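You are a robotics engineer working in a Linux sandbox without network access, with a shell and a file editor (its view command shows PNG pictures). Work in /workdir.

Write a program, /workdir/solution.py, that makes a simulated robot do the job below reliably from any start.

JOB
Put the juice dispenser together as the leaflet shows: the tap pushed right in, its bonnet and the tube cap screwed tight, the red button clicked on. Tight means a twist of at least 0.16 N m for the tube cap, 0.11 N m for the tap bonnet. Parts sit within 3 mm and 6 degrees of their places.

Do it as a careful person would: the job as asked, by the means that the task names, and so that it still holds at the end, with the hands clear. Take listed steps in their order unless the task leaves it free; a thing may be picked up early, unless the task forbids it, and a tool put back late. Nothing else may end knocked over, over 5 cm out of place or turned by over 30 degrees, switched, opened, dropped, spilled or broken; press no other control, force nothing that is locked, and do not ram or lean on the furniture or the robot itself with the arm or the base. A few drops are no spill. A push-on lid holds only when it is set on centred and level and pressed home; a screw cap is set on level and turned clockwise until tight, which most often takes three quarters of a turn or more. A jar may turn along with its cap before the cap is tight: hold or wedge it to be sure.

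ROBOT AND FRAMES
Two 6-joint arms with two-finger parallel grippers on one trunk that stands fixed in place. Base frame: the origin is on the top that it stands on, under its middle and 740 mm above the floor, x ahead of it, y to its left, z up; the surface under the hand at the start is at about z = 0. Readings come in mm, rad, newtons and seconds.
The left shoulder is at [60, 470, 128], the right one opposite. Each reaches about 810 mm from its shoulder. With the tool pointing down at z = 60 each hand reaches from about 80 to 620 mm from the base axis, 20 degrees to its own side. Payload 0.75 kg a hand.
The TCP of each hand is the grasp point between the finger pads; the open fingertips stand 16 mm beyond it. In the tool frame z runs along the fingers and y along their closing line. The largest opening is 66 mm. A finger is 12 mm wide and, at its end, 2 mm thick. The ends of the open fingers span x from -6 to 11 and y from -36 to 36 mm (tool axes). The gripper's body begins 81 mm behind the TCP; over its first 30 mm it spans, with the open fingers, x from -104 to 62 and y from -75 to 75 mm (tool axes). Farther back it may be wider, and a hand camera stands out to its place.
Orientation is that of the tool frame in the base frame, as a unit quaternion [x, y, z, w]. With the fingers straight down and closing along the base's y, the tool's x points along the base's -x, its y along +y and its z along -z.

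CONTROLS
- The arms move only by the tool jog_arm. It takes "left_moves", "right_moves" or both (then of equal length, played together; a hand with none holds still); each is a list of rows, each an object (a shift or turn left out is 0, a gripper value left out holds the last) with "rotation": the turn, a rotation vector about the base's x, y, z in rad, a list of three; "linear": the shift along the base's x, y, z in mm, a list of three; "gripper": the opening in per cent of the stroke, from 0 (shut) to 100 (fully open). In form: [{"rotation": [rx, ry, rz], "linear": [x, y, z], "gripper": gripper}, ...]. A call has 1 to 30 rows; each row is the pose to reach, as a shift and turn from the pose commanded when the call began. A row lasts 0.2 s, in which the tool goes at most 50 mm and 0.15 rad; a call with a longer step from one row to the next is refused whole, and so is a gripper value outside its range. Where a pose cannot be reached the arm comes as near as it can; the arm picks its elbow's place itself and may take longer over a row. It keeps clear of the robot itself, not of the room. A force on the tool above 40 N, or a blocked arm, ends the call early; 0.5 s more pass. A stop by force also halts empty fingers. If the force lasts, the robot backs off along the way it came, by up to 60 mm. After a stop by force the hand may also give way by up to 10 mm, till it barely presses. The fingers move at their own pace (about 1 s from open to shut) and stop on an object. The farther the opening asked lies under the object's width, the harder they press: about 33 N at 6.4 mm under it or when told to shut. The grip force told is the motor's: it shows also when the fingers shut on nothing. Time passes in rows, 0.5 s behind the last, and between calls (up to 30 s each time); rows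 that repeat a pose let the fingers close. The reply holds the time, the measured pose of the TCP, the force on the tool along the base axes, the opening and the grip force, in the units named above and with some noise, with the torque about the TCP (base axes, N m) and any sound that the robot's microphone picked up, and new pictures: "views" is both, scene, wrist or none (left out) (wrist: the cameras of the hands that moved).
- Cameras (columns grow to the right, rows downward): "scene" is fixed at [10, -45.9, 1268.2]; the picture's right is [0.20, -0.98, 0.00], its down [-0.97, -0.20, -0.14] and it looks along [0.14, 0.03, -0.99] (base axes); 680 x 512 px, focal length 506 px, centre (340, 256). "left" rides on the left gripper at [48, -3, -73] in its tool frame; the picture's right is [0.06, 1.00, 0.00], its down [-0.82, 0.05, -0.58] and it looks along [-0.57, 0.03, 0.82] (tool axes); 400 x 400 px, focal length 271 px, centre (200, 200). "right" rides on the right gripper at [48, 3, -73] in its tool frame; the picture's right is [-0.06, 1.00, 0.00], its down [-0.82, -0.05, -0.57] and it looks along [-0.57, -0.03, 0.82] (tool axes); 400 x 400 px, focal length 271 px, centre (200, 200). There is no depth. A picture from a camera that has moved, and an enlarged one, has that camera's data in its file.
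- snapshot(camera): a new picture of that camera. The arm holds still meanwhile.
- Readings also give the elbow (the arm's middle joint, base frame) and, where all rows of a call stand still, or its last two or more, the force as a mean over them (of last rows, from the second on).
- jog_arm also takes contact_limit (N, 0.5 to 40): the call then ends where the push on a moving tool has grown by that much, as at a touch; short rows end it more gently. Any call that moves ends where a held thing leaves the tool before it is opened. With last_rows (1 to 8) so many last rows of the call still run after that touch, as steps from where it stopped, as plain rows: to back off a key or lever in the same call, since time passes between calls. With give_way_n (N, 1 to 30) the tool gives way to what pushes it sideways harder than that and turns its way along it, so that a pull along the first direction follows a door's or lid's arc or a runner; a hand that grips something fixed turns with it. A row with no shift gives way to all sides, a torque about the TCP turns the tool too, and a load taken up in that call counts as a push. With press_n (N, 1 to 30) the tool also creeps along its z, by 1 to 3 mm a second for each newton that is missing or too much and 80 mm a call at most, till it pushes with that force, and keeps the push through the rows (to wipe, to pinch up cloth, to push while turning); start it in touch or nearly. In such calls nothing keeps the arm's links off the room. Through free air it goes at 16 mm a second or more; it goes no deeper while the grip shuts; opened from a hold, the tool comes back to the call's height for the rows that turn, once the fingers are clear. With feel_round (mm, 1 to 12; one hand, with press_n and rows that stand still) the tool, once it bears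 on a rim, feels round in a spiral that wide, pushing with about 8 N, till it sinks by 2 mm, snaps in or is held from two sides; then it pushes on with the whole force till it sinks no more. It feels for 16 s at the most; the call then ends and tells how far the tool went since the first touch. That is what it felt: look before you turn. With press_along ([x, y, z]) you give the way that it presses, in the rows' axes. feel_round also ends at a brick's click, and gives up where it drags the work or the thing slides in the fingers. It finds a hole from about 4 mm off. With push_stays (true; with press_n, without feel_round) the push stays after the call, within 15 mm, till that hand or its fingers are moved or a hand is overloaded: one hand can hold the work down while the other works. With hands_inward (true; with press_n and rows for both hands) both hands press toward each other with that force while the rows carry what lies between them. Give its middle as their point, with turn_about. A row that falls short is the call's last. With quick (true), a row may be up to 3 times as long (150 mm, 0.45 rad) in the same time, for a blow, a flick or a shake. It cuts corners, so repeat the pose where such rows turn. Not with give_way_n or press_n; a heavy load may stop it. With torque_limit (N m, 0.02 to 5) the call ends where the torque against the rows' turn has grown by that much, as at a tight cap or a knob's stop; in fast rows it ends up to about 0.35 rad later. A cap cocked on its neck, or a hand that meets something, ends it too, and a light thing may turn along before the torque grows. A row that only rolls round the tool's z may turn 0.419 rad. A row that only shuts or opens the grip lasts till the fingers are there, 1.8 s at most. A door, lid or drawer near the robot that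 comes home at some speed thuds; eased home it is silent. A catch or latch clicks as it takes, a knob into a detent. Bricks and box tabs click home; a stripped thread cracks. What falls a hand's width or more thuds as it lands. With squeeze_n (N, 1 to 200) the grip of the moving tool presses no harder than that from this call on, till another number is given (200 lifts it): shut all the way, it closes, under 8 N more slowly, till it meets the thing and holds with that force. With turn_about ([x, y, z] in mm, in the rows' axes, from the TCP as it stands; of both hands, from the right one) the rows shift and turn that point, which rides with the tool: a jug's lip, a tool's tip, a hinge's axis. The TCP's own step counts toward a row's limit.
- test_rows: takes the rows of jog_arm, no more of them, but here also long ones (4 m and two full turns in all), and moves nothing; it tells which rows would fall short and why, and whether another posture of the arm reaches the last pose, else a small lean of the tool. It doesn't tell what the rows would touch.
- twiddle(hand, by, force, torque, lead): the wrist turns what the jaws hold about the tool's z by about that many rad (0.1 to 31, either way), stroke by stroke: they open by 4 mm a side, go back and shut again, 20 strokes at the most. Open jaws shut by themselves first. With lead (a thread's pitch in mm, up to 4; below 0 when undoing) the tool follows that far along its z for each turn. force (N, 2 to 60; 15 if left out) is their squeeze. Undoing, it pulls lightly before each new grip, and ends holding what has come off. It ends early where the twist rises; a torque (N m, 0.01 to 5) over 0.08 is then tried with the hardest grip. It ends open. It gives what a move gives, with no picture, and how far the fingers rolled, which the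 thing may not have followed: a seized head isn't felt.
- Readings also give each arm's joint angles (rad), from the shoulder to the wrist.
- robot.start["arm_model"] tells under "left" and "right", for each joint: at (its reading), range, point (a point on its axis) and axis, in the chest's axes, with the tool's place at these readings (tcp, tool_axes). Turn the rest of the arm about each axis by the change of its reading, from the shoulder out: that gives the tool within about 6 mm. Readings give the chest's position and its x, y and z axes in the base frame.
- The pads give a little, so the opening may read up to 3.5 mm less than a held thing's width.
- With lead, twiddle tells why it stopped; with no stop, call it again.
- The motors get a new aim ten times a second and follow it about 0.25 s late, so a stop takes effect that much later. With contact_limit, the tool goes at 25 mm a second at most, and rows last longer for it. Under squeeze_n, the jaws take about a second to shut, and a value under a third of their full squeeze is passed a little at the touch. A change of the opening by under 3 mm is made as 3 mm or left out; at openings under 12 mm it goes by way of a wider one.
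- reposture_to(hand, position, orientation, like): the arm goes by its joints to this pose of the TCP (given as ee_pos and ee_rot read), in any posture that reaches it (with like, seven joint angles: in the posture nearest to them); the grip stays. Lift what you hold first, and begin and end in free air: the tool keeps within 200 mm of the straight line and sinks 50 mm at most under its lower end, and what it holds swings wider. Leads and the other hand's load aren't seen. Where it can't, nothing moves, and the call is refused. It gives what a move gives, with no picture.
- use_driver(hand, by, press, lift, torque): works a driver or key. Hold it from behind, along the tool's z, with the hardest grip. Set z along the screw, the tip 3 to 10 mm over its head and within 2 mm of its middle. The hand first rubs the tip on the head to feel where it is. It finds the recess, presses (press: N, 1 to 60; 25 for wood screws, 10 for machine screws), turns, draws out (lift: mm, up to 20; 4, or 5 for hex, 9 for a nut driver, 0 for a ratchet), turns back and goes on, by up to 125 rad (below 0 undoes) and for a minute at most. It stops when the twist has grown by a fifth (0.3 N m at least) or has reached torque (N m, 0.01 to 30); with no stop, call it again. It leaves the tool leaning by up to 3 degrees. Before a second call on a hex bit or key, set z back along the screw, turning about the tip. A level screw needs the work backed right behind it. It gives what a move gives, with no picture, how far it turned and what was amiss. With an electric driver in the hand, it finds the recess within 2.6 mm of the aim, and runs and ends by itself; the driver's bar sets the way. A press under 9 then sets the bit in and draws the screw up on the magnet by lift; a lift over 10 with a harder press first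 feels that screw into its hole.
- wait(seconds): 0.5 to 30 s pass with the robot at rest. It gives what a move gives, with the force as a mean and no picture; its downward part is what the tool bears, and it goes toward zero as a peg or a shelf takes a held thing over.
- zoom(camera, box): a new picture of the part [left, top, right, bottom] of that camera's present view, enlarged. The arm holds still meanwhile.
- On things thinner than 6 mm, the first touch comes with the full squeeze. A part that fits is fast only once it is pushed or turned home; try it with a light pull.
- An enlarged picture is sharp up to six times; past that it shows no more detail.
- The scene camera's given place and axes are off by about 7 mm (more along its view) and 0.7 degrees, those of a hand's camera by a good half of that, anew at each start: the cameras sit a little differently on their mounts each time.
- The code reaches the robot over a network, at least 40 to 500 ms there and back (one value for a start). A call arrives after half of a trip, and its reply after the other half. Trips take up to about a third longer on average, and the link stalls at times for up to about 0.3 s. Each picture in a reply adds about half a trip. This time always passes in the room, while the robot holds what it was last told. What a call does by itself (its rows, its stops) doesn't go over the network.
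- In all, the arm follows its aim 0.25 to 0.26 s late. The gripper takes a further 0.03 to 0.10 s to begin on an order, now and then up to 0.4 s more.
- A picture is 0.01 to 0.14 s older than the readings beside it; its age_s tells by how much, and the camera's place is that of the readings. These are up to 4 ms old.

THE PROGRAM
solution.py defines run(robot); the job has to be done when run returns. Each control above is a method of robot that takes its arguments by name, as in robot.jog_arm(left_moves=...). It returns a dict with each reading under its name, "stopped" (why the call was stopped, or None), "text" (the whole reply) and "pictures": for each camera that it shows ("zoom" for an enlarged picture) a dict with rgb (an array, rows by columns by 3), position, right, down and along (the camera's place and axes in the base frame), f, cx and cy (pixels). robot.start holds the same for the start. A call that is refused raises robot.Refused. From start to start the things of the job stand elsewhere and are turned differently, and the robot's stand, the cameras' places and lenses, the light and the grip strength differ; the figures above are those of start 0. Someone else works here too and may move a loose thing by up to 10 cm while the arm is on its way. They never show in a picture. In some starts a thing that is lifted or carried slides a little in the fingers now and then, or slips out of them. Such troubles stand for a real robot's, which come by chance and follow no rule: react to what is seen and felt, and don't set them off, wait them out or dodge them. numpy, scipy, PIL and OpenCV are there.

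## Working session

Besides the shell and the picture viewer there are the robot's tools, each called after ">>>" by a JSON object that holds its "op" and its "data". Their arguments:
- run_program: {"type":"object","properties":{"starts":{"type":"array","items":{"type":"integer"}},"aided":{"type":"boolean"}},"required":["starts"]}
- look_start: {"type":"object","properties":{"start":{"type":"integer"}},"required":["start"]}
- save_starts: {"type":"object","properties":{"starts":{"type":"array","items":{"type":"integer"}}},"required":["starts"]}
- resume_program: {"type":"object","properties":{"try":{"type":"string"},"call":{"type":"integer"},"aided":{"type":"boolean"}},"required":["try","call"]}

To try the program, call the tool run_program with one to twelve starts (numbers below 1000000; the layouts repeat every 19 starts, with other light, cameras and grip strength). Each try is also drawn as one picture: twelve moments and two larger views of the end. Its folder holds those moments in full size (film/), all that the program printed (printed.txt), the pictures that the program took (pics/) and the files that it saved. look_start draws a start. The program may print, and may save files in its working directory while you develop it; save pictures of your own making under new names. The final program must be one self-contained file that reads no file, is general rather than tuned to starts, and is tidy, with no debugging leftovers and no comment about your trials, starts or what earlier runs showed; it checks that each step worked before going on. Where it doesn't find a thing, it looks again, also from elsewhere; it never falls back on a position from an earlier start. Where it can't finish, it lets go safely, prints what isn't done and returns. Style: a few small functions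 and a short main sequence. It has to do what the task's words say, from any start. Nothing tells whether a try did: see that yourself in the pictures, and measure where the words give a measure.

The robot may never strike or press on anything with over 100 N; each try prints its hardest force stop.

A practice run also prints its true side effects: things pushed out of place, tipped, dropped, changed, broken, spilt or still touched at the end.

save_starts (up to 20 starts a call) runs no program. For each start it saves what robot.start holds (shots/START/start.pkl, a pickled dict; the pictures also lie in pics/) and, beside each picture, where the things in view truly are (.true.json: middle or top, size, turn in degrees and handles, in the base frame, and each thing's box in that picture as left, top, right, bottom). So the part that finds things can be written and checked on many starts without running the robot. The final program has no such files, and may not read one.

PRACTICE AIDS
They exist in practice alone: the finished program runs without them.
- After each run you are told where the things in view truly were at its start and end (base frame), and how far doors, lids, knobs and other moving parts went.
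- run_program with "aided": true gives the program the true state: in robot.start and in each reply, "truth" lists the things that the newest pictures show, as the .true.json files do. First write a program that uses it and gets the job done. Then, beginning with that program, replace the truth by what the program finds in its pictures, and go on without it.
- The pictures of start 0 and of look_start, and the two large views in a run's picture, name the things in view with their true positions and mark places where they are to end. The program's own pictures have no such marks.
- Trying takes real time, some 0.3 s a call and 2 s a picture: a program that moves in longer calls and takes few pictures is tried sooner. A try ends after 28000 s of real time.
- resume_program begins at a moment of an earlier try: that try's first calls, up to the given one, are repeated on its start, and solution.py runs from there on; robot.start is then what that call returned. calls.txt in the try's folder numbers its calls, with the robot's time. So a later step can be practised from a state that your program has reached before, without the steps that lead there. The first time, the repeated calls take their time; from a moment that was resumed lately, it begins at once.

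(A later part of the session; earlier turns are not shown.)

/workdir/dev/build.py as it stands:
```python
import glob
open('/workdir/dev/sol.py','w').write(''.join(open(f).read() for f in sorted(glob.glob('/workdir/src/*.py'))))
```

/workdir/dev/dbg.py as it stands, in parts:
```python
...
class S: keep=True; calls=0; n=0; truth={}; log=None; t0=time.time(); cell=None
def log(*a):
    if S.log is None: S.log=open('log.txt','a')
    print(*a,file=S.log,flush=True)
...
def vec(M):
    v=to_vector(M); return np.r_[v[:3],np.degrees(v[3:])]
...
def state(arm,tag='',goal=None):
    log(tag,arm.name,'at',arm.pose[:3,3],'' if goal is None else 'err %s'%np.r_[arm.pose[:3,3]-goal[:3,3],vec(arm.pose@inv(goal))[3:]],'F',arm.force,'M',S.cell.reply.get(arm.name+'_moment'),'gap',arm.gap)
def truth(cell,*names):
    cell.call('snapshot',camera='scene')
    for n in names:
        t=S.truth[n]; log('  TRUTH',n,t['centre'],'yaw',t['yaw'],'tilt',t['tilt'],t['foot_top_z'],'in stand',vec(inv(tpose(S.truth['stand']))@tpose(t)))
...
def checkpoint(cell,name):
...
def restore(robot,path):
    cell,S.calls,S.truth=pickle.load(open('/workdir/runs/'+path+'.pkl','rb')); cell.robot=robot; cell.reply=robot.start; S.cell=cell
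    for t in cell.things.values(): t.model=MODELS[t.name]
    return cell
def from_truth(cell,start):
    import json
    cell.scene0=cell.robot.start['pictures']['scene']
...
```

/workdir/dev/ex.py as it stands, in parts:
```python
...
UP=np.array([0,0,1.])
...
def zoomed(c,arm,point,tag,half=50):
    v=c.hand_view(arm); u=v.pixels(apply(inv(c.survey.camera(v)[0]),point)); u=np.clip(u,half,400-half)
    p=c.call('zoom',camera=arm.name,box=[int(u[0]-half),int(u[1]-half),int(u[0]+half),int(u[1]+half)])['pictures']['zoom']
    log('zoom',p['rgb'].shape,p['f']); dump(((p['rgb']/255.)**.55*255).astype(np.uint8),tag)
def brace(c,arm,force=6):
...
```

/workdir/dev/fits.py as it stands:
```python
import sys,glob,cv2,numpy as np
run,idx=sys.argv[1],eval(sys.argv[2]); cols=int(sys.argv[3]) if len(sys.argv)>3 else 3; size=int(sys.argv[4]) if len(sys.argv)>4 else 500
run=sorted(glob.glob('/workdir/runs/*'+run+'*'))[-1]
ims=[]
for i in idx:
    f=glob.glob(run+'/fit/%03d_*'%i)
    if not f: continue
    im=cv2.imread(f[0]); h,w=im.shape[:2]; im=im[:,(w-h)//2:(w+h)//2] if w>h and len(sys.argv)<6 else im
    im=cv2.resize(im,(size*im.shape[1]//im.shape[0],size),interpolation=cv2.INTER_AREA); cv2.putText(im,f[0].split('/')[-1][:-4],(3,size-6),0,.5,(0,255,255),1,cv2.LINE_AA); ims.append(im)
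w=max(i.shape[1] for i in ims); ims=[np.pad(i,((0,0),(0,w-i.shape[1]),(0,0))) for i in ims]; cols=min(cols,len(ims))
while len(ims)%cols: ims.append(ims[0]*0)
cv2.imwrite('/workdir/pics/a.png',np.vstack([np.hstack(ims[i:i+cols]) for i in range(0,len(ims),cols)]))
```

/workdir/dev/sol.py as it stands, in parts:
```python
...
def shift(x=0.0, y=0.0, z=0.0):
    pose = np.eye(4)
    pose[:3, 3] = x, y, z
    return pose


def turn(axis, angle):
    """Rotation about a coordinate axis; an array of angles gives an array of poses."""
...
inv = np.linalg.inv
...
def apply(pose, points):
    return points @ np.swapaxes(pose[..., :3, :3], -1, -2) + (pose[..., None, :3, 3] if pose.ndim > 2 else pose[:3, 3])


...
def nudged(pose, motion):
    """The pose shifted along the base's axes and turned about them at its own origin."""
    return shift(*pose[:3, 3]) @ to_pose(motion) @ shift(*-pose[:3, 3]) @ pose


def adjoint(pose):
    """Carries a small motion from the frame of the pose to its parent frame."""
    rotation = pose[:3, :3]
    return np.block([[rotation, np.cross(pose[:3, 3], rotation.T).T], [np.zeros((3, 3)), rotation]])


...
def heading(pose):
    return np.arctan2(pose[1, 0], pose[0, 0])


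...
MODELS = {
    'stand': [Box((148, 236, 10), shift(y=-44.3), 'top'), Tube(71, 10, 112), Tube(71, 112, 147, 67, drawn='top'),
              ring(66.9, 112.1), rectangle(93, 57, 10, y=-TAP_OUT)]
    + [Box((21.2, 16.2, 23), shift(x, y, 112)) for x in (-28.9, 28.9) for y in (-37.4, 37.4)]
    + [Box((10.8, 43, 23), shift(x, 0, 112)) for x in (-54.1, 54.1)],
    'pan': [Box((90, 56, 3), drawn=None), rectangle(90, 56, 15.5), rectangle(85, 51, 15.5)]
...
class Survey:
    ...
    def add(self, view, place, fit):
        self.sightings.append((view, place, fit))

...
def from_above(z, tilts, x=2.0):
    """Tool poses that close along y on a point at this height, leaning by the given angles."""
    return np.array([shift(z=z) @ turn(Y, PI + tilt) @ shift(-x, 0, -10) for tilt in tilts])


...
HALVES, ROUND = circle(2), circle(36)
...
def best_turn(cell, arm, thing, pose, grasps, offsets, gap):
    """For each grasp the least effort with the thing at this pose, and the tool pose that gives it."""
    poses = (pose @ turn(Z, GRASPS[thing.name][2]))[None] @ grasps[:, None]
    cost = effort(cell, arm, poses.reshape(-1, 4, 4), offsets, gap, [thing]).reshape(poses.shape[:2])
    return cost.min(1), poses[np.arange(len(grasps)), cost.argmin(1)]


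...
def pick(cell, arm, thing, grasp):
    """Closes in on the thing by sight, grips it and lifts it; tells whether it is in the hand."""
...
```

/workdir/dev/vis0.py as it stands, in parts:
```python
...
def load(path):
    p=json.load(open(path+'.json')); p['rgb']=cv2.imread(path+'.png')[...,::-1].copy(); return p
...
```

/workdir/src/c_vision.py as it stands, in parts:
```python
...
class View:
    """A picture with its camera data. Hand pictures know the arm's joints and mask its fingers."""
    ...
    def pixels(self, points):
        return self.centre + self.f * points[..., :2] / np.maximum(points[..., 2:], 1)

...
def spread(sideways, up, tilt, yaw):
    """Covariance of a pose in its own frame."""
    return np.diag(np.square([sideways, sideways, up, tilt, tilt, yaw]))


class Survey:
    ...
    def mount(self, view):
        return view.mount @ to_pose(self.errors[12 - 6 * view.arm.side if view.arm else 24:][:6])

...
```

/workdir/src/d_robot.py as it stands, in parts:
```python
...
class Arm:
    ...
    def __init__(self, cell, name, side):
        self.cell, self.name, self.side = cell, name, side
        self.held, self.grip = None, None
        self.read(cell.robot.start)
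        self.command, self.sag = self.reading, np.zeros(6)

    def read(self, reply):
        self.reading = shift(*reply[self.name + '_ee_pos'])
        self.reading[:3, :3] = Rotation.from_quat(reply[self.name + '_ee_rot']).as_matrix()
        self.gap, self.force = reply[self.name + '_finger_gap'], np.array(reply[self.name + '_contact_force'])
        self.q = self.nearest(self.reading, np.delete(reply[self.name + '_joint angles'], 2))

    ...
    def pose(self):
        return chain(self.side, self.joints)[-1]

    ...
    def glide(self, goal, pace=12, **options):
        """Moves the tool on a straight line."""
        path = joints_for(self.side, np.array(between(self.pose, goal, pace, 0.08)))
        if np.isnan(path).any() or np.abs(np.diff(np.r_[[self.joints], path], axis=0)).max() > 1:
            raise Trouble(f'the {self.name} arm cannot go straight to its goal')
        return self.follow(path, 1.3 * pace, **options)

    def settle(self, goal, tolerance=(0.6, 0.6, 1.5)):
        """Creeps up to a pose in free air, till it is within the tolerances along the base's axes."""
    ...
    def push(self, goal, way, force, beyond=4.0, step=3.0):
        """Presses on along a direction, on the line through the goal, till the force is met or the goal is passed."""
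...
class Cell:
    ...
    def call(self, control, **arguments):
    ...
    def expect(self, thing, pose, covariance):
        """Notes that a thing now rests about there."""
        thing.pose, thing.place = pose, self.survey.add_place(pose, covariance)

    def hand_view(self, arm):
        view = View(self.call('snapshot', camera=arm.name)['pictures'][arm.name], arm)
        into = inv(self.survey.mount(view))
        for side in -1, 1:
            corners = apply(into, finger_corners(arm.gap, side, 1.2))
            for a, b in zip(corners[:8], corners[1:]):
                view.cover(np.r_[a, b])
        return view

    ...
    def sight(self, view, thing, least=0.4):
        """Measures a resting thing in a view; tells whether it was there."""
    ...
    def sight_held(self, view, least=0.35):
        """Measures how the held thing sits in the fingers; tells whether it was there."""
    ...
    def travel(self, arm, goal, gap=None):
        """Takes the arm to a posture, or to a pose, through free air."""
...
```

View /workdir/pics/a.png

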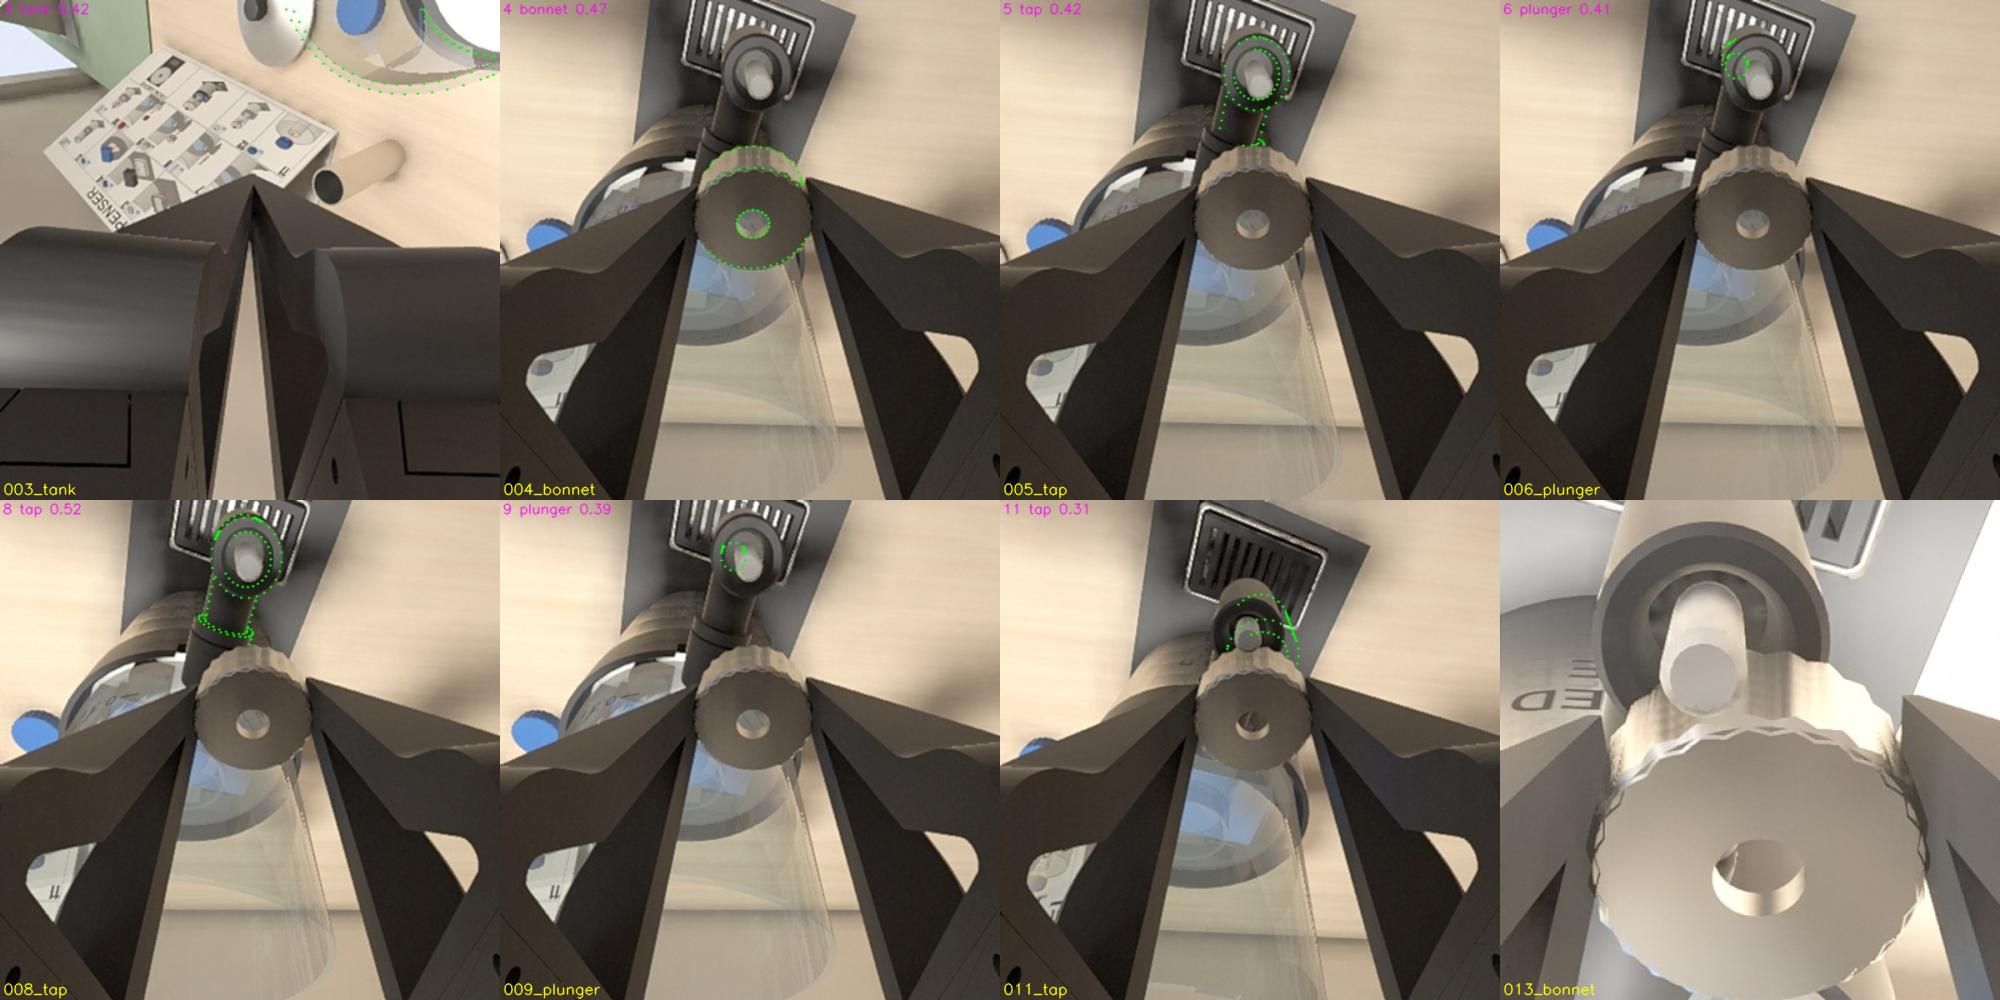

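```bash
cd /workdir; python3 - <<'E'
import json,glob,collections
s=collections.defaultdict(set)
for f in glob.glob('shots/*/pics/000_scene.true.json'):
    for t in json.load(open(f))['things']: s[t['name']].add(tuple(t['size']))
for k,v in s.items(): print(k,v)
E
python3 - <<'E'
import re
p='/workdir/src/d_robot.py'; s=open(p).read()
old=s[s.index("    def hand_view(self, arm):"):s.index("        into = inv(self.survey.mount(view))\n        for side")]
new='''    def hand_view(self, arm, point=None, zoom=2):
        """A new picture from the hand, enlarged about the point if one is given."""
        if point is None:
            view = View(self.call('snapshot', camera=arm.name)['pictures'][arm.name], arm)
        else:
            lens, half = arm.lens, arm.lens.size / 2 / zoom
            middle = np.clip(lens.pixels(apply(inv(arm.pose @ self.survey.mount(lens)), point)), half, lens.size - half)
            box = np.r_[middle - half, middle + half].astype(int).tolist()
            view = View(self.call('zoom', camera=arm.name, box=box)['pictures']['zoom'], arm)
'''
s=s.replace(old,new)
s=s.replace("""        self.command, self.sag = self.reading, np.zeros(6)
""","""        self.command, self.sag = self.reading, np.zeros(6)
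        self.lens = View(cell.robot.start['pictures'][name], self)
""")
open(p,'w').write(s)
p='/workdir/dev/dbg.py'; s=open(p).read()
s=s.replace("    for t in cell.things.values(): t.model=MODELS[t.name]\n","    for t in cell.things.values(): t.model=MODELS[t.name]\n    for a in cell.arms:\n        if not hasattr(a,'lens'): a.lens=next(v for v,_,_ in cell.survey.sightings if v.arm is a)\n")
open(p,'w').write(s)
E
cd dev; python3 build.py; cat > ../solution.py <<'E'
import sys; sys.path.insert(0,'/workdir/dev')
from ex import *
def run(robot):
    c=restore(robot,'027_start16/plunger'); T=c.things; st=T['stand']; tap=T['tap']; tank=T['tank']; L,R=c.arms; pl=T['plunger']; bo=T['bonnet']
    R.glide(shift(z=30)@R.pose)
    swing=adjoint(shift(y=121.5))
    tapcov=swing@spread(1.5,.5,.003,.05)@swing.T+spread(1,.7,.015,.01)
    c.expect(tap,st.pose@shift(0,-121.5,155),tapcov)
    c.expect(pl,tap.pose@shift(z=-6.3),spread(1.5,1,.03,.01))
    G=from_above(9,[0],0)
    cost,P=best_turn(c,R,bo,bo.pose,G,[shift(z=60)],55); g=inv(bo.pose)@P[0]
    log(pick(c,R,bo,g)); log('grip',vec(R.grip@g))
    c.sight_held(c.hand_view(R,bo.pose[:3,3],2.5)); log('grip',vec(R.grip@g))
    # look at the underside with the other hand
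    brace(c,L); truth(c,'tank','tap')
    spin=turn(Z,ROUND[11])@G[0]@inv(g)
    goal=lambda: shift(*tap.pose[:3,3])@turn(Z,heading(tap.pose))@shift(z=23)@spin
    tool=lambda d,b=0: shift(z=d)@goal()@inv(R.grip)@shift(-b)
    c.travel(R,tool(45,35))
    for d,b in((45,35),(32,22),(28,0)):
        R.glide(tool(d,b)); v=c.hand_view(R,tap.pose[:3,3]+(0,0,35),1.8); c.sight_held(v); c.sight(v,tap)
        c.expect(pl,tap.pose@shift(z=-6.3),spread(1.,.7,.05,.01)); c.sight(v,pl); log('tap',vec(inv(st.pose)@tap.pose),'pl',vec(inv(tap.pose)@pl.pose))
    R.settle(tool(25)); state(R,'hover',tool(25))
    truth(c,'bonnet','plunger','tap')
    checkpoint(c,'bohover')
    R.glide(tool(2),pace=3,free=False); state(R,'at 2',tool(0)); truth(c,'bonnet','plunger','tap')
    log('short',R.push(tool(0),-UP,R.force[2]+5,12,2)); state(R,'pushed',tool(0)); truth(c,'bonnet','plunger','tap','tank')
    zoomed(c,R,apply(bo.pose,np.array([0,0,0.])),'bonnet',70)
    checkpoint(c,'boset')
E
```

```text
dispenser stand {(148.0, 236.0, 147.0)}
drip pan {(90.0, 56.0, 16.0)}
drip grid {(80.0, 46.0, 21.0)}
cooling block {(95.0, 56.0, 21.0)}
juice tank {(130.0, 153.0, 120.0)}
tap body {(25.0, 68.0, 56.0)}
valve plunger {(12.0, 12.0, 50.0)}
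ice tube {(40.0, 40.0, 120.0)}
tank lid {(134.0, 134.0, 47.0)}
tap bonnet {(33.0, 33.0, 16.0)}
tap button {(22.0, 22.0, 16.0)}
tube cap {(49.0, 49.0, 16.0)}
tap holder {(110.0, 80.0, 29.0)}
leaflet {(420.0, 193.0, 265.0)}
```

>>> {"op": "resume_program", "data": {"try": "runs/027_start16", "call": 342, "aided": true}}

```text
start 16: the program ran to its end; ended at 636 s after 50 calls; force stops 0; side effects: jd tank is still touched; jd bonnet is still touched; picture: runs/031_start16/film.png
truly, at the start (base frame, mm): dispenser stand middle [215.0, -18.0, 74.0], turned -103.0 degrees; drip pan middle [481.0, 12.0, 8.0], turned -77.0 degrees; drip grid middle [195.0, 154.0, 11.0], turned 150.0 degrees; cooling block middle [174.0, 347.0, 11.0], turned -171.0 degrees; juice tank middle [375.0, 314.0, 60.0], turned -27.0 degrees; tap body middle [367.0, -488.0, 12.0], turned 29.0 degrees; valve plunger middle [135.0, -342.0, 35.0], turned -112.0 degrees; ice tube middle [467.0, -103.0, 60.0], turned -118.0 degrees; tank lid middle [360.0, -320.0, 24.0], turned -101.0 degrees; tap bonnet middle [168.0, -184.0, 8.0], turned 80.0 degrees; tap button middle [185.0, -425.0, 8.0], turned -87.0 degrees; tube cap middle [336.0, -194.0, 8.0], turned -1.0 degrees; tap holder middle [167.0, -317.0, 14.0], turned -112.0 degrees; leaflet middle [565.0, -388.0, 133.0], turned -90.0 degrees
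truly, at the end (base frame, mm): dispenser stand middle [215.0, -19.0, 74.0], turned -103.0 degrees; drip pan middle [141.0, 0.0, 14.0], turned -103.0 degrees; drip grid middle [141.0, -1.0, 21.0], turned 77.0 degrees; cooling block middle [259.0, -29.0, 123.0], turned -103.0 degrees; juice tank middle [249.0, -27.0, 195.0], turned -103.0 degrees; tap body middle [162.0, -7.0, 150.0], turned -103.0 degrees; valve plunger middle [140.0, -3.0, 172.0], turned 170.0 degrees; ice tube middle [467.0, -103.0, 60.0], turned -118.0 degrees; tank lid middle [360.0, -320.0, 24.0], turned -101.0 degrees; tap bonnet middle [141.0, -2.0, 193.0], turned -9.0 degrees; tube cap middle [336.0, -194.0, 8.0], turned -1.0 degrees; tap holder middle [167.0, -316.0, 14.0], turned -112.0 degrees
checkpoint bohover 379
checkpoint boset 392
```

```bash
cd /workdir; cat runs/031_start16/log.txt | cut -c1-220; python3 dev/fits.py 031_start16 "[3,5,6,7,9,10,12,14]" 4 500
```

```text
  fit 0 right bonnet score 0.57 n 91 surprise 0.6 moved [ 1.1 -4.2  0.1 -0.   0.   0. ] vs truth [-0.1 -2.   0.1 -0.   0.   0. ]
  fit 1 right bonnet score 0.56 n 108 surprise 0.1 moved [ 0.   0.   0.1  0.   0.  -0. ] vs truth [-0.1 -1.9  0.1  0.   0.  -0. ]
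  fit 2 right bonnet score 0.56 n 84 surprise 0.7 moved [ 0.2 -0.4  0.7 -0.7  0.8 -0. ] vs truth [-1.4 -3.   1.1 -1.   0.4 -2.2]
True
grip [-0.7 -0.7 -0.3  0.4  1.1 -0. ]
  fit 3 right bonnet score 0.48 n 205 surprise 0.3 moved [ 0.1 -0.1  0.1 -0.4 -0.3  0. ] vs truth [-1.3 -3.1  1.2 -1.4  0.2 -2.1]
grip [-0.7 -0.7 -0.4  0.9  0.9 -0. ]
brace -0.651461851894378 [ -27.1   61.6  132.3 -115.    88.3  -32.1]
  fit 4 left tank score 0.45 n 84 surprise 2.8 moved [ 1.2 -1.8  0.   0.2  0.2 -0.1] vs truth [ 2.8 -0.5  0.2  0.3  0.6  0.6]
touch left at [322.9 -20.8 269.2] err [-1.3 -0.5  1.   0.1  0.1 -0.5] F [ 4.3 -6.3  3.1] M [0.22, 0.04, -0.03] gap 0.0
short -0.4452376314885669
braced left at [323.5 -21.1 267.7] err [-0.7 -0.8 -0.4 -1.1 -0.5 -0.5] F [ 3.3 -4.5  9.5] M [0.12, 0.07, -0.11] gap 0.0
lag [ 6.  -5.1 10.5]
  TRUTH tank [249.0, -27.0, 195.0] yaw -103.0 tilt 0 [135.0, 256.0] in stand [  0.1   1.9 135.    0.    0.    0. ]
  TRUTH tap [162.0, -7.0, 151.0] yaw -103.0 tilt 1 [123.0, 180.0] in stand [   0.2 -120.6  155.3    0.     0.     0. ]
  fit 5 right bonnet score 0.52 n 158 surprise 0.3 moved [0.2 0.1 0.4 0.1 0.4 0. ] vs truth [ 4.6 -2.2  0.8  0.3  0.4 -2.7]
  fit 6 right tap score 0.55 n 204 surprise 2.9 moved [ 0.1  4.5  0.2  0.8 -0.5  1.8] vs truth [ 2.2  5.6 -5.1  1.1 -0.2  1.5]
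  fit 7 right plunger score 0.72 n 43 surprise 0.7 moved [ 0.4 -0.9  0.1  0.2 -0.4 -0. ] vs truth [-4.7  2.  -5.   1.5  0.6 88.4]
tap [   0.3 -117.5  155.2    0.8   -0.5    1.7] pl [ 0.4 -0.7 -6.3  0.2 -0.4 -0. ]
  fit 8 right bonnet score 0.55 n 157 surprise 0.3 moved [-0.6 -0.1 -0.   0.1  0.3  0. ] vs truth [ 3.5 -2.9  0.4  1.  -0.  -2.1]
  fit 9 right tap score 0.63 n 258 surprise 1.5 moved [ 0.9 -0.8 -0.2  0.1 -0.2 -0.1] vs truth [ 2.3  4.8 -2.4  1.1 -0.3  1.3]
  fit 10 right plunger score 0.69 n 46 surprise 0.5 moved [ 0.2 -0.4  0.2  0.2  0.7 -0. ] vs truth [-4.8  1.7 -1.2  0.8  1.3 88.3]
tap [   1.3 -118.6  154.9    0.8   -0.7    1.6] pl [ 0.2 -0.3 -6.1  0.2  0.7  0. ]
  fit 11 right bonnet score 0.58 n 157 surprise 0.3 moved [-0.   0.1  0.   0.5  0.3  0. ] vs truth [ 3.2 -1.9  0.5 -0.7  0.6 -2.2]
  fit 12 right tap score 0.79 n 23 surprise 0.6 moved [-0.1 -0.4 -0.2 -0.1  0.   0. ] vs truth [ 1.7  4.8 -1.5  1.  -0.3  1.3]
  fit 13 right plunger score 0.00 n 0 surprise -1.0 moved [ 0. -0.  0. -0. -0.  0.] vs truth [-5.3  1.  -1.5  1.   0.6 88.3]
tap [   0.8 -118.5  154.8    0.7   -0.6    1.6] pl [ 0.  -0.  -6.3 -0.  -0.  -0. ]
hover right at [144.2  -3.5 220.1] err [-0.1  0.7  0.  -0.  -0.1  0.1] F [ 0.6  3.4 -0.1] M [-0.13, 0.09, 0.01] gap 31.0
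  TRUTH bonnet [142.0, -1.0, 209.0] yaw -9.0 tilt 2 [200.0, 218.0] in stand [  -1.1 -119.5  201.     0.     0.    94. ]
  TRUTH plunger [140.0, -3.0, 174.0] yaw 170.0 tilt 1 [149.0, 199.0] in stand [   1.3 -121.   149.     0.     0.   -87. ]
  TRUTH tap [162.0, -7.0, 151.0] yaw -103.0 tilt 1 [123.0, 180.0] in stand [   0.2 -120.6  155.3    0.     0.     0. ]
CHECKPOINT bohover call 379
at 2 right at [143.8  -3.1 204.5] err [-0.4  1.1  9.5  1.1 -0.1 -0. ] F [0.7 9.  9.4] M [-0.19, 0.0, -0.03] gap 31.0
  TRUTH bonnet [141.0, -1.0, 194.0] yaw -9.0 tilt 2 [185.0, 202.0] in stand [  -0.9 -120.5  186.     0.     0.    94. ]
  TRUTH plunger [140.0, -3.0, 172.0] yaw 170.0 tilt 2 [147.0, 198.0] in stand [   1.3 -121.   147.     0.     0.   -87. ]
  TRUTH tap [162.0, -7.0, 150.0] yaw -103.0 tilt 1 [122.0, 179.0] in stand [   0.2 -120.6  154.3    0.     0.     0. ]
short 8.927215057191546
pushed right at [143.5  -3.9 204. ] err [-0.7  0.3  8.9  0.9 -0.4  0.1] F [-1.4 -1.6 14.5] M [0.11, 0.06, -0.02] gap 31.0
  TRUTH bonnet [141.0, -2.0, 193.0] yaw -9.0 tilt 1 [185.0, 202.0] in stand [   0.1 -120.2  185.     0.     0.    94. ]
  TRUTH plunger [140.0, -3.0, 172.0] yaw 170.0 tilt 3 [147.0, 198.0] in stand [   1.3 -121.   147.     0.     0.   -87. ]
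  TRUTH tap [162.0, -7.0, 150.0] yaw -103.0 tilt 2 [121.0, 179.0] in stand [   0.2 -120.6  154.3    0.     0.     0. ]
  TRUTH tank [249.0, -27.0, 195.0] yaw -103.0 tilt 0 [135.0, 255.0] in stand [  0.1   1.9 135.    0.    0.    0. ]
zoom (400, 400, 3) 774.2
CHECKPOINT boset call 392
```

View /workdir/pics/a.png

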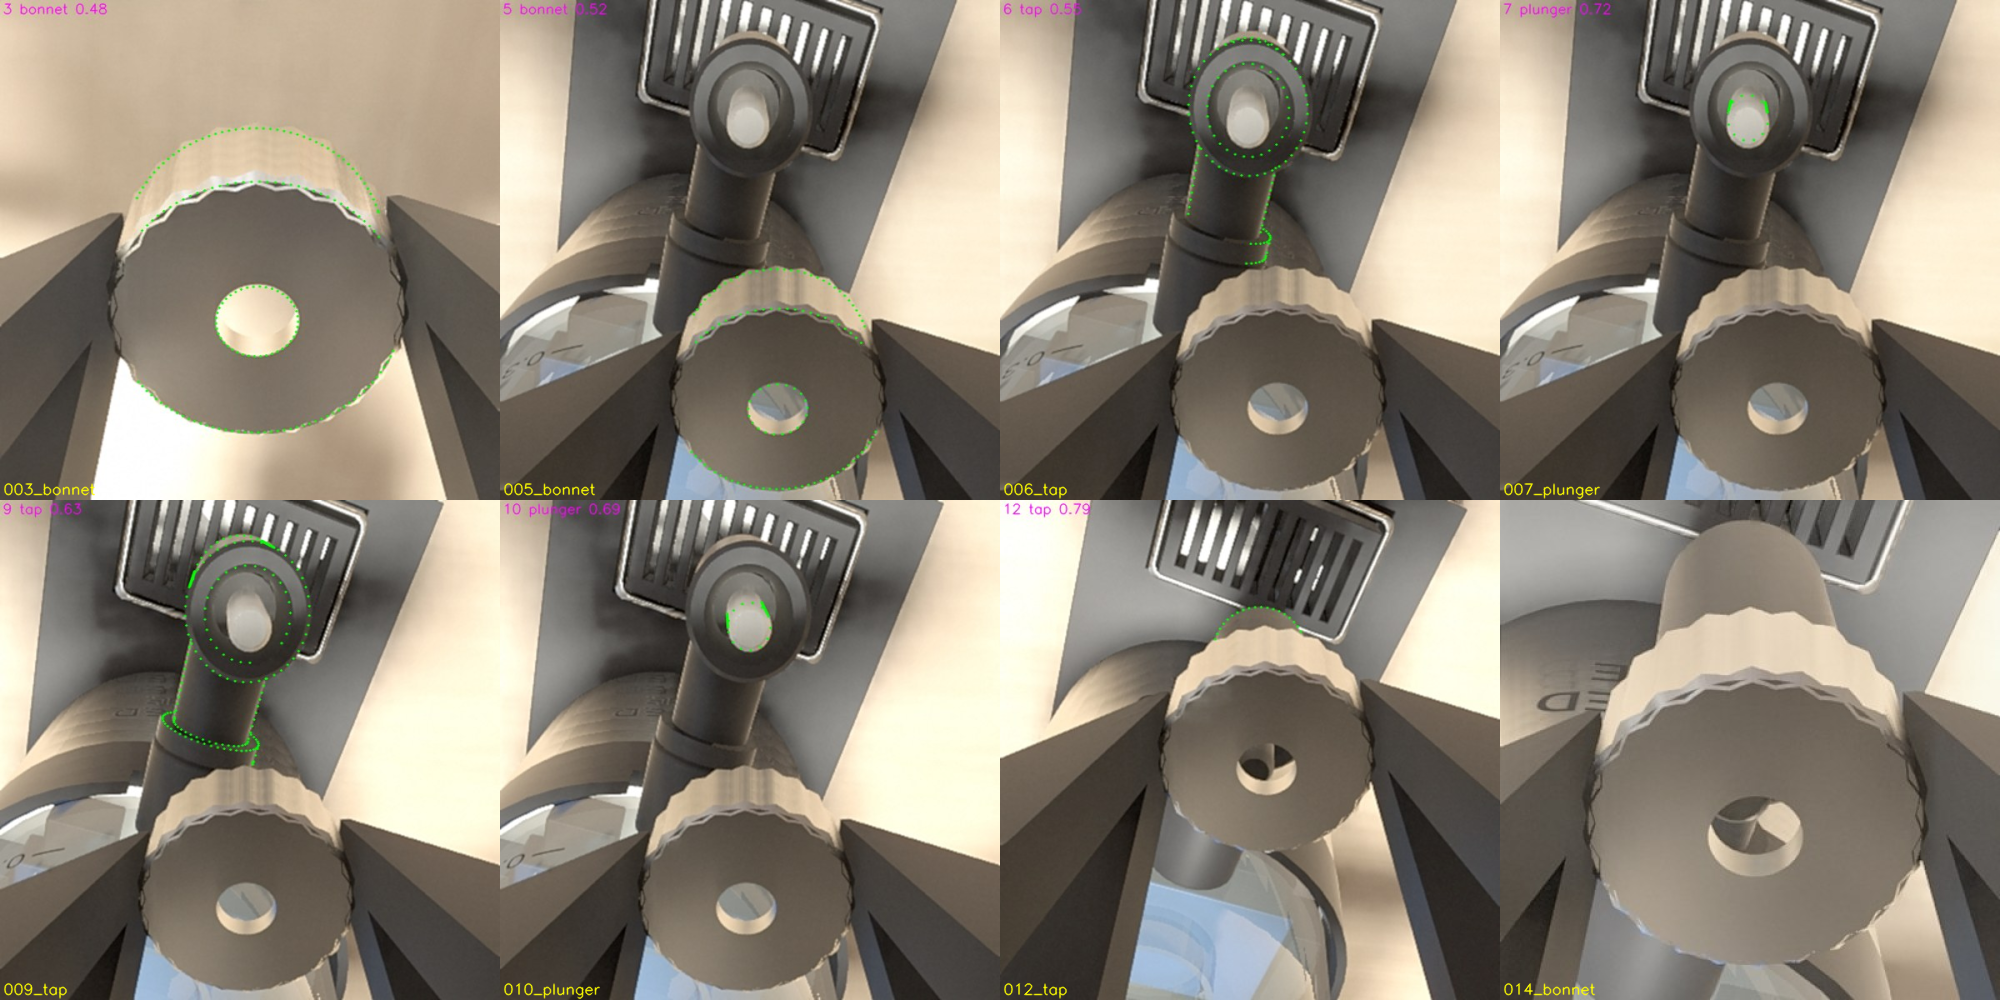

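```bash
cd /workdir/dev; python3 - <<'E'
from dbg import *
import glob
for f in sorted(glob.glob('/workdir/runs/031_start16/fit/p*')):
    d=pickle.load(open(f,'rb')); W=d['camera']@d['pose']; t=d['truth']
    print(f[-16:],'est',vec(W),'cam',d['camera'][:3,3],'truth',t['centre'],t['foot_top_z'],t['yaw'],t['tilt'])
c,_,_=pickle.load(open('/workdir/runs/031_start16/bohover.pkl','rb'))
for n,t in c.things.items(): print(n,vec(t.pose),t.place, vec(c.survey.places[t.place]) if t.place is not None else '')
print(np.degrees(c.survey.errors[:6]),c.survey.errors[6:9],np.degrees(c.survey.errors[9:12])); print(np.degrees(c.survey.errors[12:18]),c.survey.errors[18:21],np.degrees(c.survey.errors[21:24]))
E
```

```text
/p000_bonnet.pkl est [ 169.9 -184.4    0.1   -0.     0.    80. ] cam [ 170.2 -234.7  157.5] truth [168.0, -184.0, 8.0] [0.0, 16.0] 80.0 0
/p001_bonnet.pkl est [ 169.8 -184.4    0.1    0.     0.    80. ] cam [ 176.4 -230.2  122.7] truth [168.0, -184.0, 8.0] [0.0, 16.0] 80.0 0
/p002_bonnet.pkl est [ 171.8 -182.8   41.1   -1.2   -0.4   79.8] cam [ 176.4 -230.3  136. ] truth [169.0, -181.0, 48.0] [40.0, 57.0] 82.0 1
/p003_bonnet.pkl est [ 171.9 -182.7   41.2   -1.3   -0.9   79.9] cam [ 176.4 -230.3  136. ] truth [169.0, -181.0, 48.0] [40.0, 57.0] 82.0 1
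it/p004_tank.pkl est [ 258.9  -32.2  135.2    0.8    0.2 -102.4] cam [282.6  41.8 385.9] truth [249.0, -27.0, 195.0] [135.0, 255.0] -103.0 0
/p005_bonnet.pkl est [178.1   1.9 222.8   0.3   0.4 -13.7] cam [129.7  -2.3 316.8] truth [174.0, 5.0, 230.0] [221.0, 239.0] -11.0 1
fit/p006_tap.pkl est [ 146.6   -4.5  154.2    0.6   -1.1 -101.5] cam [129.7  -2.3 316.8] truth [163.0, -6.0, 155.0] [127.0, 183.0] -103.0 1
p007_plunger.pkl est [ 145.2   -4.8  148.     0.5   -1.6 -101.6] cam [129.1  -2.4 316.9] truth [141.0, -2.0, 178.0] [153.0, 203.0] 170.0 1
/p008_bonnet.pkl est [175.9  -4.4 216.4   1.   -0.1 -12.1] cam [126.6 -10.9 309.6] truth [173.0, -1.0, 224.0] [215.0, 233.0] -10.0 2
fit/p009_tap.pkl est [ 144.7   -5.3  153.9    0.5   -1.2 -101.7] cam [126.6 -10.9 309.6] truth [162.0, -7.0, 152.0] [123.0, 180.0] -103.0 1
p010_plunger.pkl est [ 144.4   -5.5  147.8    1.3   -0.9 -101.7] cam [126.7 -10.9 309.6] truth [140.0, -3.0, 174.0] [149.0, 199.0] 170.0 1
/p011_bonnet.pkl est [133.9  -4.3 196.5  -0.7   0.7  -9.2] cam [ 86.1  -9.8 290.3] truth [131.0, -2.0, 204.0] [195.0, 212.0] -7.0 1
fit/p012_tap.pkl est [ 144.9   -4.8  153.8    0.5   -1.1 -101.7] cam [ 86.1  -9.8 290.3] truth [162.0, -7.0, 151.0] [123.0, 180.0] -103.0 1
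p013_plunger.pkl est [ 145.    -4.9  147.5    0.5   -1.1 -101.7] cam [ 86.1  -9.8 290.4] truth [140.0, -3.0, 174.0] [149.0, 199.0] 170.0 1
stand [ 261.6  -30.5   -0.3    0.6   -0.1 -103.3] 0 [ 261.6  -31.1    0.1    0.5   -0.1 -103.3]
pan [ 143.    -1.9    6.     1.6    1.2 -103. ] 14 [ 144.    -1.8    6.3    1.6    1.1 -103.2]
grid [143.   -3.2   6.6  -0.1   0.1  76.5] 15 [143.4  -2.9   6.5  -0.1   0.   76.4]
block [ 260.6  -33.7  110.4    0.1   -0.2 -103.2] 16 [ 260.5  -33.5  109.3    0.2   -0.2 -103.2]
tank [ 259.2  -32.2  135.2    0.8    0.2 -102.5] 17 [ 260.5  -31.7  135.3    0.6    0.2 -102.4]
tap [ 144.9   -4.8  153.8    0.5   -1.1 -101.7] 21 [ 145.1   -4.9  154.     0.5   -1.1 -101.7]
plunger [ 145.    -4.9  147.5    0.5   -1.1 -101.7] 25 [ 145.    -4.9  147.5    0.5   -1.1 -101.7]
bonnet [144.9  -4.1 201.8  -0.   -0.1 -11.6] None 
button [ 185.  -425.8    0.     0.     0.   -87. ] 10 [ 185.  -425.8    0.     0.     0.   -87. ]
tube [ 465.6 -101.2    0.    -0.    -0.  -118. ] 7 [ 465.6 -101.2    0.    -0.    -0.  -118. ]
cap [ 336.9 -196.3   -0.1    0.     0.    -1. ] 11 [ 338.9 -196.2   -0.     0.     0.    -1. ]
lid [ 360.1 -320.9    0.    -0.    -0.  -101. ] 8 [ 360.1 -320.9    0.    -0.    -0.  -101. ]
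holder [ 158.9 -322.7    0.    -0.    -0.  -112. ] 12 [ 158.9 -322.7    0.    -0.    -0.  -112. ]
leaflet [ 564.5 -389.3    0.     0.     0.   -90. ] 13 [ 564.5 -389.3    0.     0.     0.   -90. ]
pole [0. 0. 0. 0. 0. 0.] None 
[-0.5 -0.2 -0.3  2.4 -1.3 -2.5] [ 0.5  3.8 -0.4] [-0.  -0.7  1. ]
[ 0.2 -0.   0.1 -2.  -0.2  0.9] [ 0.2  3.9 -2.5] [ 0.4 -0.4  0.2]
```

```bash
cd /workdir; cat > solution.py <<'E'
import sys; sys.path.insert(0,'/workdir/dev')
from ex import *
def run(robot):
    c=restore(robot,'031_start16/boset'); T=c.things; st=T['stand']; tap=T['tap']; tank=T['tank']; L,R=c.arms; pl=T['plunger']; bo=T['bonnet']
    for a in [-.15]*5+[.15]*10+[-.15]*5:
        R.jog([nudged(R.command,np.r_[0,0,0,0,0,a])]*2); state(R,'turn %.2f'%a)
        if a!=0 and S.calls%3==0: truth(c,'bonnet','plunger')
    truth(c,'bonnet','plunger','tap','tank')
    zoomed(c,R,apply(bo.pose,np.array([0,0,0.])),'bonnet',70)
    checkpoint(c,'twist')
E
```

```text
(no output)
```

>>> {"op": "resume_program", "data": {"try": "runs/031_start16", "call": 392, "aided": true}}

```text
start 16: the program ran to its end; ended at 673 s after 33 calls; force stops 0; side effects: jd tank is still touched; jd bonnet is still touched; picture: runs/032_start16/film.png
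truly, at the start (base frame, mm): dispenser stand middle [215.0, -18.0, 74.0], turned -103.0 degrees; drip pan middle [481.0, 12.0, 8.0], turned -77.0 degrees; drip grid middle [195.0, 154.0, 11.0], turned 150.0 degrees; cooling block middle [174.0, 347.0, 11.0], turned -171.0 degrees; juice tank middle [375.0, 314.0, 60.0], turned -27.0 degrees; tap body middle [367.0, -488.0, 12.0], turned 29.0 degrees; valve plunger middle [135.0, -342.0, 35.0], turned -112.0 degrees; ice tube middle [467.0, -103.0, 60.0], turned -118.0 degrees; tank lid middle [360.0, -320.0, 24.0], turned -101.0 degrees; tap bonnet middle [168.0, -184.0, 8.0], turned 80.0 degrees; tap button middle [185.0, -425.0, 8.0], turned -87.0 degrees; tube cap middle [336.0, -194.0, 8.0], turned -1.0 degrees; tap holder middle [167.0, -317.0, 14.0], turned -112.0 degrees; leaflet middle [565.0, -388.0, 133.0], turned -90.0 degrees
truly, at the end (base frame, mm): dispenser stand middle [215.0, -19.0, 74.0], turned -103.0 degrees; drip pan middle [141.0, 0.0, 14.0], turned -103.0 degrees; drip grid middle [141.0, -1.0, 21.0], turned 77.0 degrees; cooling block middle [259.0, -29.0, 123.0], turned -103.0 degrees; juice tank middle [248.0, -27.0, 195.0], turned -103.0 degrees; tap body middle [162.0, -7.0, 150.0], turned -103.0 degrees; valve plunger middle [139.0, -3.0, 172.0], turned 167.0 degrees; ice tube middle [467.0, -103.0, 60.0], turned -118.0 degrees; tank lid middle [360.0, -320.0, 24.0], turned -101.0 degrees; tap bonnet middle [143.0, -2.0, 192.0], turned -7.0 degrees; tube cap middle [336.0, -194.0, 8.0], turned -1.0 degrees; tap holder middle [167.0, -316.0, 14.0], turned -112.0 degrees
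checkpoint twist 425
```

```bash
cd /workdir; cat runs/032_start16/log.txt | cut -c1-220
```

```text
turn -0.15 right at [144.1  -4.1 202.9]  F [ 0.1  2.5 16.2] M [-0.17, 0.1, 0.04] gap 30.9
  TRUTH bonnet [142.0, -2.0, 193.0] yaw -17.0 tilt 1 [185.0, 201.0] in stand [  -0.1 -119.3  185.     0.     0.    86. ]
  TRUTH plunger [140.0, -3.0, 172.0] yaw 169.0 tilt 3 [146.0, 197.0] in stand [   1.3 -121.   147.     0.     0.   -88. ]
turn -0.15 right at [144.2  -4.  202.9]  F [ 1.2  4.3 17.1] M [-0.22, 0.06, 0.02] gap 30.9
turn -0.15 right at [144.9  -4.1 202.8]  F [ 0.3  1.8 16.1] M [-0.2, 0.09, 0.0] gap 30.9
  TRUTH bonnet [143.0, -2.0, 193.0] yaw -34.0 tilt 1 [184.0, 201.0] in stand [  -0.4 -118.3  185.     0.     0.    69. ]
  TRUTH plunger [140.0, -2.0, 172.0] yaw 169.0 tilt 3 [146.0, 197.0] in stand [   0.3 -121.2  147.     0.     0.   -88. ]
turn -0.15 right at [144.9  -4.1 202.8]  F [ 1.   1.9 15.6] M [-0.2, 0.06, -0.01] gap 30.9
turn -0.15 right at [145.1  -4.2 202.7]  F [ 0.2 -0.7 15.3] M [-0.13, 0.09, 0.0] gap 30.9
  TRUTH bonnet [143.0, -2.0, 193.0] yaw -51.0 tilt 2 [184.0, 201.0] in stand [  -0.4 -118.3  185.     0.     0.    52. ]
  TRUTH plunger [139.0, -1.0, 172.0] yaw 168.0 tilt 3 [146.0, 197.0] in stand [  -0.4 -122.4  147.     0.     0.   -89. ]
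turn 0.15 right at [145.1  -4.1 202.6]  F [ 0.4 -0.8 15.1] M [-0.13, 0.05, -0.05] gap 30.9
turn 0.15 right at [145.2  -4.  202.6]  F [ 0.4  0.6 15.3] M [-0.17, 0.04, -0.06] gap 30.9
  TRUTH bonnet [143.0, -2.0, 193.0] yaw -34.0 tilt 1 [184.0, 201.0] in stand [  -0.4 -118.3  185.     0.     0.    69. ]
  TRUTH plunger [139.0, -2.0, 172.0] yaw 169.0 tilt 3 [146.0, 197.0] in stand [   0.5 -122.2  147.     0.     0.   -88. ]
turn 0.15 right at [145.7  -4.2 202.4]  F [-1.1 -4.3 12.3] M [0.14, 0.05, -0.04] gap 30.9
turn 0.15 right at [146.   -3.7 202.4]  F [ 0.   3.5 17.2] M [-0.27, 0.06, -0.03] gap 30.9
  TRUTH bonnet [143.0, -1.0, 193.0] yaw -17.0 tilt 2 [184.0, 201.0] in stand [  -1.3 -118.5  185.     0.     0.    86. ]
  TRUTH plunger [140.0, -2.0, 172.0] yaw 170.0 tilt 2 [146.0, 197.0] in stand [   0.3 -121.2  147.     0.     0.   -87. ]
turn 0.15 right at [145.7  -3.4 202.4]  F [-0.1  0.9 13.5] M [0.12, 0.04, 0.01] gap 30.9
turn 0.15 right at [145.5  -3.2 202. ]  F [ 1.1  6.9 18.6] M [-0.18, 0.02, -0.05] gap 30.9
  TRUTH bonnet [143.0, -1.0, 192.0] yaw 0.0 tilt 3 [183.0, 201.0] in stand [  -1.3 -118.5  184.     0.     0.   103. ]
  TRUTH plunger [140.0, -3.0, 172.0] yaw 173.0 tilt 3 [146.0, 197.0] in stand [   1.3 -121.   147.     0.     0.   -84. ]
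turn 0.15 right at [144.7  -3.4 201.5]  F [-0.8 -0.7 13.7] M [0.06, -0.04, -0.03] gap 30.9
turn 0.15 right at [144.7  -2.9 201.6]  F [ 0.   5.1 16.7] M [-0.19, 0.06, -0.01] gap 30.9
  TRUTH bonnet [142.0, -1.0, 192.0] yaw 18.0 tilt 4 [183.0, 202.0] in stand [  -1.1 -119.5  184.     0.     0.   121. ]
  TRUTH plunger [140.0, -3.0, 172.0] yaw 174.0 tilt 4 [146.0, 197.0] in stand [   1.3 -121.   147.     0.     0.   -83. ]
turn 0.15 right at [143.6  -3.4 201.5]  F [-0.2 -1.1 11.7] M [0.15, 0.04, -0.02] gap 30.9
turn 0.15 right at [143.1  -3.1 201.4]  F [-0.3  5.7 15.2] M [-0.19, 0.02, -0.03] gap 30.9
  TRUTH bonnet [141.0, -1.0, 192.0] yaw 35.0 tilt 5 [182.0, 202.0] in stand [  -0.9 -120.5  184.     0.     0.   138. ]
  TRUTH plunger [140.0, -3.0, 172.0] yaw 174.0 tilt 7 [146.0, 198.0] in stand [   1.3 -121.   147.     0.     0.   -83. ]
turn -0.15 right at [143.5  -3.2 201.4]  F [-1.   0.6 13.4] M [-0.03, 0.05, 0.01] gap 30.9
turn -0.15 right at [143.9  -3.3 201.5]  F [-1.   0.3 13.2] M [0.02, 0.03, 0.03] gap 30.9
  TRUTH bonnet [141.0, -1.0, 192.0] yaw 18.0 tilt 5 [183.0, 202.0] in stand [  -0.9 -120.5  184.     0.     0.   121. ]
  TRUTH plunger [139.0, -3.0, 172.0] yaw 171.0 tilt 7 [146.0, 198.0] in stand [   1.5 -122.   147.     0.     0.   -86. ]
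turn -0.15 right at [144.3  -3.4 201.5]  F [ 0.4  1.7 15.7] M [-0.13, 0.06, 0.05] gap 30.9
turn -0.15 right at [144.9  -3.5 201.6]  F [ 1.1  4.5 16.3] M [-0.21, 0.07, 0.03] gap 30.9
  TRUTH bonnet [143.0, -1.0, 192.0] yaw 1.0 tilt 5 [182.0, 202.0] in stand [  -1.3 -118.5  184.     0.     0.   104. ]
  TRUTH plunger [139.0, -3.0, 172.0] yaw 168.0 tilt 5 [146.0, 197.0] in stand [   1.5 -122.   147.     0.     0.   -89. ]
turn -0.15 right at [145.5  -3.8 201.4]  F [ 0.   1.6 13.5] M [0.01, 0.04, 0.01] gap 30.9
  TRUTH bonnet [143.0, -2.0, 192.0] yaw -7.0 tilt 5 [183.0, 202.0] in stand [  -0.4 -118.3  184.     0.     0.    96. ]
  TRUTH plunger [139.0, -3.0, 172.0] yaw 167.0 tilt 4 [146.0, 197.0] in stand [   1.5 -122.   147.    -0.    -0.   -90. ]
  TRUTH tap [162.0, -7.0, 150.0] yaw -103.0 tilt 2 [121.0, 179.0] in stand [   0.2 -120.6  154.3    0.     0.     0. ]
  TRUTH tank [248.0, -27.0, 195.0] yaw -103.0 tilt 1 [135.0, 256.0] in stand [  0.4   1.  135.    0.    0.    0. ]
zoom (400, 400, 3) 774.2
CHECKPOINT twist call 425
```

```bash
cd /workdir; cat > solution.py <<'E'
import sys; sys.path.insert(0,'/workdir/dev')
from ex import *
def run(robot):
    c=restore(robot,'031_start16/boset'); T=c.things; st=T['stand']; tap=T['tap']; tank=T['tank']; L,R=c.arms; pl=T['plunger']; bo=T['bonnet']
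    R.glide(shift(z=5)@R.pose,pace=4); state(R,'up'); truth(c,'bonnet','plunger')
    R.jog([R.command]*3,press_n=4,feel_round=4); state(R,'felt'); log(c.reply['text'][-600:])
    truth(c,'bonnet','plunger','tap','tank')
    zoomed(c,R,apply(bo.pose,np.array([0,0,0.])),'bonnet',70)
    checkpoint(c,'felt')
E
```

```text
(no output)
```

>>> {"op": "resume_program", "data": {"try": "runs/031_start16", "call": 392, "aided": true}}

```text
start 16: the program ran to its end; ended at 658 s after 6 calls; force stops 0; side effects: jd tank is still touched; jd bonnet is still touched; picture: runs/033_start16/film.png
truly, at the start (base frame, mm): dispenser stand middle [215.0, -18.0, 74.0], turned -103.0 degrees; drip pan middle [481.0, 12.0, 8.0], turned -77.0 degrees; drip grid middle [195.0, 154.0, 11.0], turned 150.0 degrees; cooling block middle [174.0, 347.0, 11.0], turned -171.0 degrees; juice tank middle [375.0, 314.0, 60.0], turned -27.0 degrees; tap body middle [367.0, -488.0, 12.0], turned 29.0 degrees; valve plunger middle [135.0, -342.0, 35.0], turned -112.0 degrees; ice tube middle [467.0, -103.0, 60.0], turned -118.0 degrees; tank lid middle [360.0, -320.0, 24.0], turned -101.0 degrees; tap bonnet middle [168.0, -184.0, 8.0], turned 80.0 degrees; tap button middle [185.0, -425.0, 8.0], turned -87.0 degrees; tube cap middle [336.0, -194.0, 8.0], turned -1.0 degrees; tap holder middle [167.0, -317.0, 14.0], turned -112.0 degrees; leaflet middle [565.0, -388.0, 133.0], turned -90.0 degrees
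truly, at the end (base frame, mm): dispenser stand middle [215.0, -19.0, 74.0], turned -103.0 degrees; drip pan middle [141.0, 0.0, 14.0], turned -103.0 degrees; drip grid middle [141.0, -1.0, 21.0], turned 77.0 degrees; cooling block middle [259.0, -29.0, 123.0], turned -103.0 degrees; juice tank middle [248.0, -26.0, 195.0], turned -104.0 degrees; tap body middle [162.0, -6.0, 150.0], turned -104.0 degrees; valve plunger middle [139.0, 1.0, 173.0], turned 166.0 degrees; ice tube middle [467.0, -103.0, 60.0], turned -118.0 degrees; tank lid middle [360.0, -320.0, 24.0], turned -101.0 degrees; tap bonnet middle [139.0, 6.0, 194.0], turned -9.0 degrees; tube cap middle [336.0, -194.0, 8.0], turned -1.0 degrees; tap holder middle [167.0, -316.0, 14.0], turned -112.0 degrees
checkpoint felt 398
```

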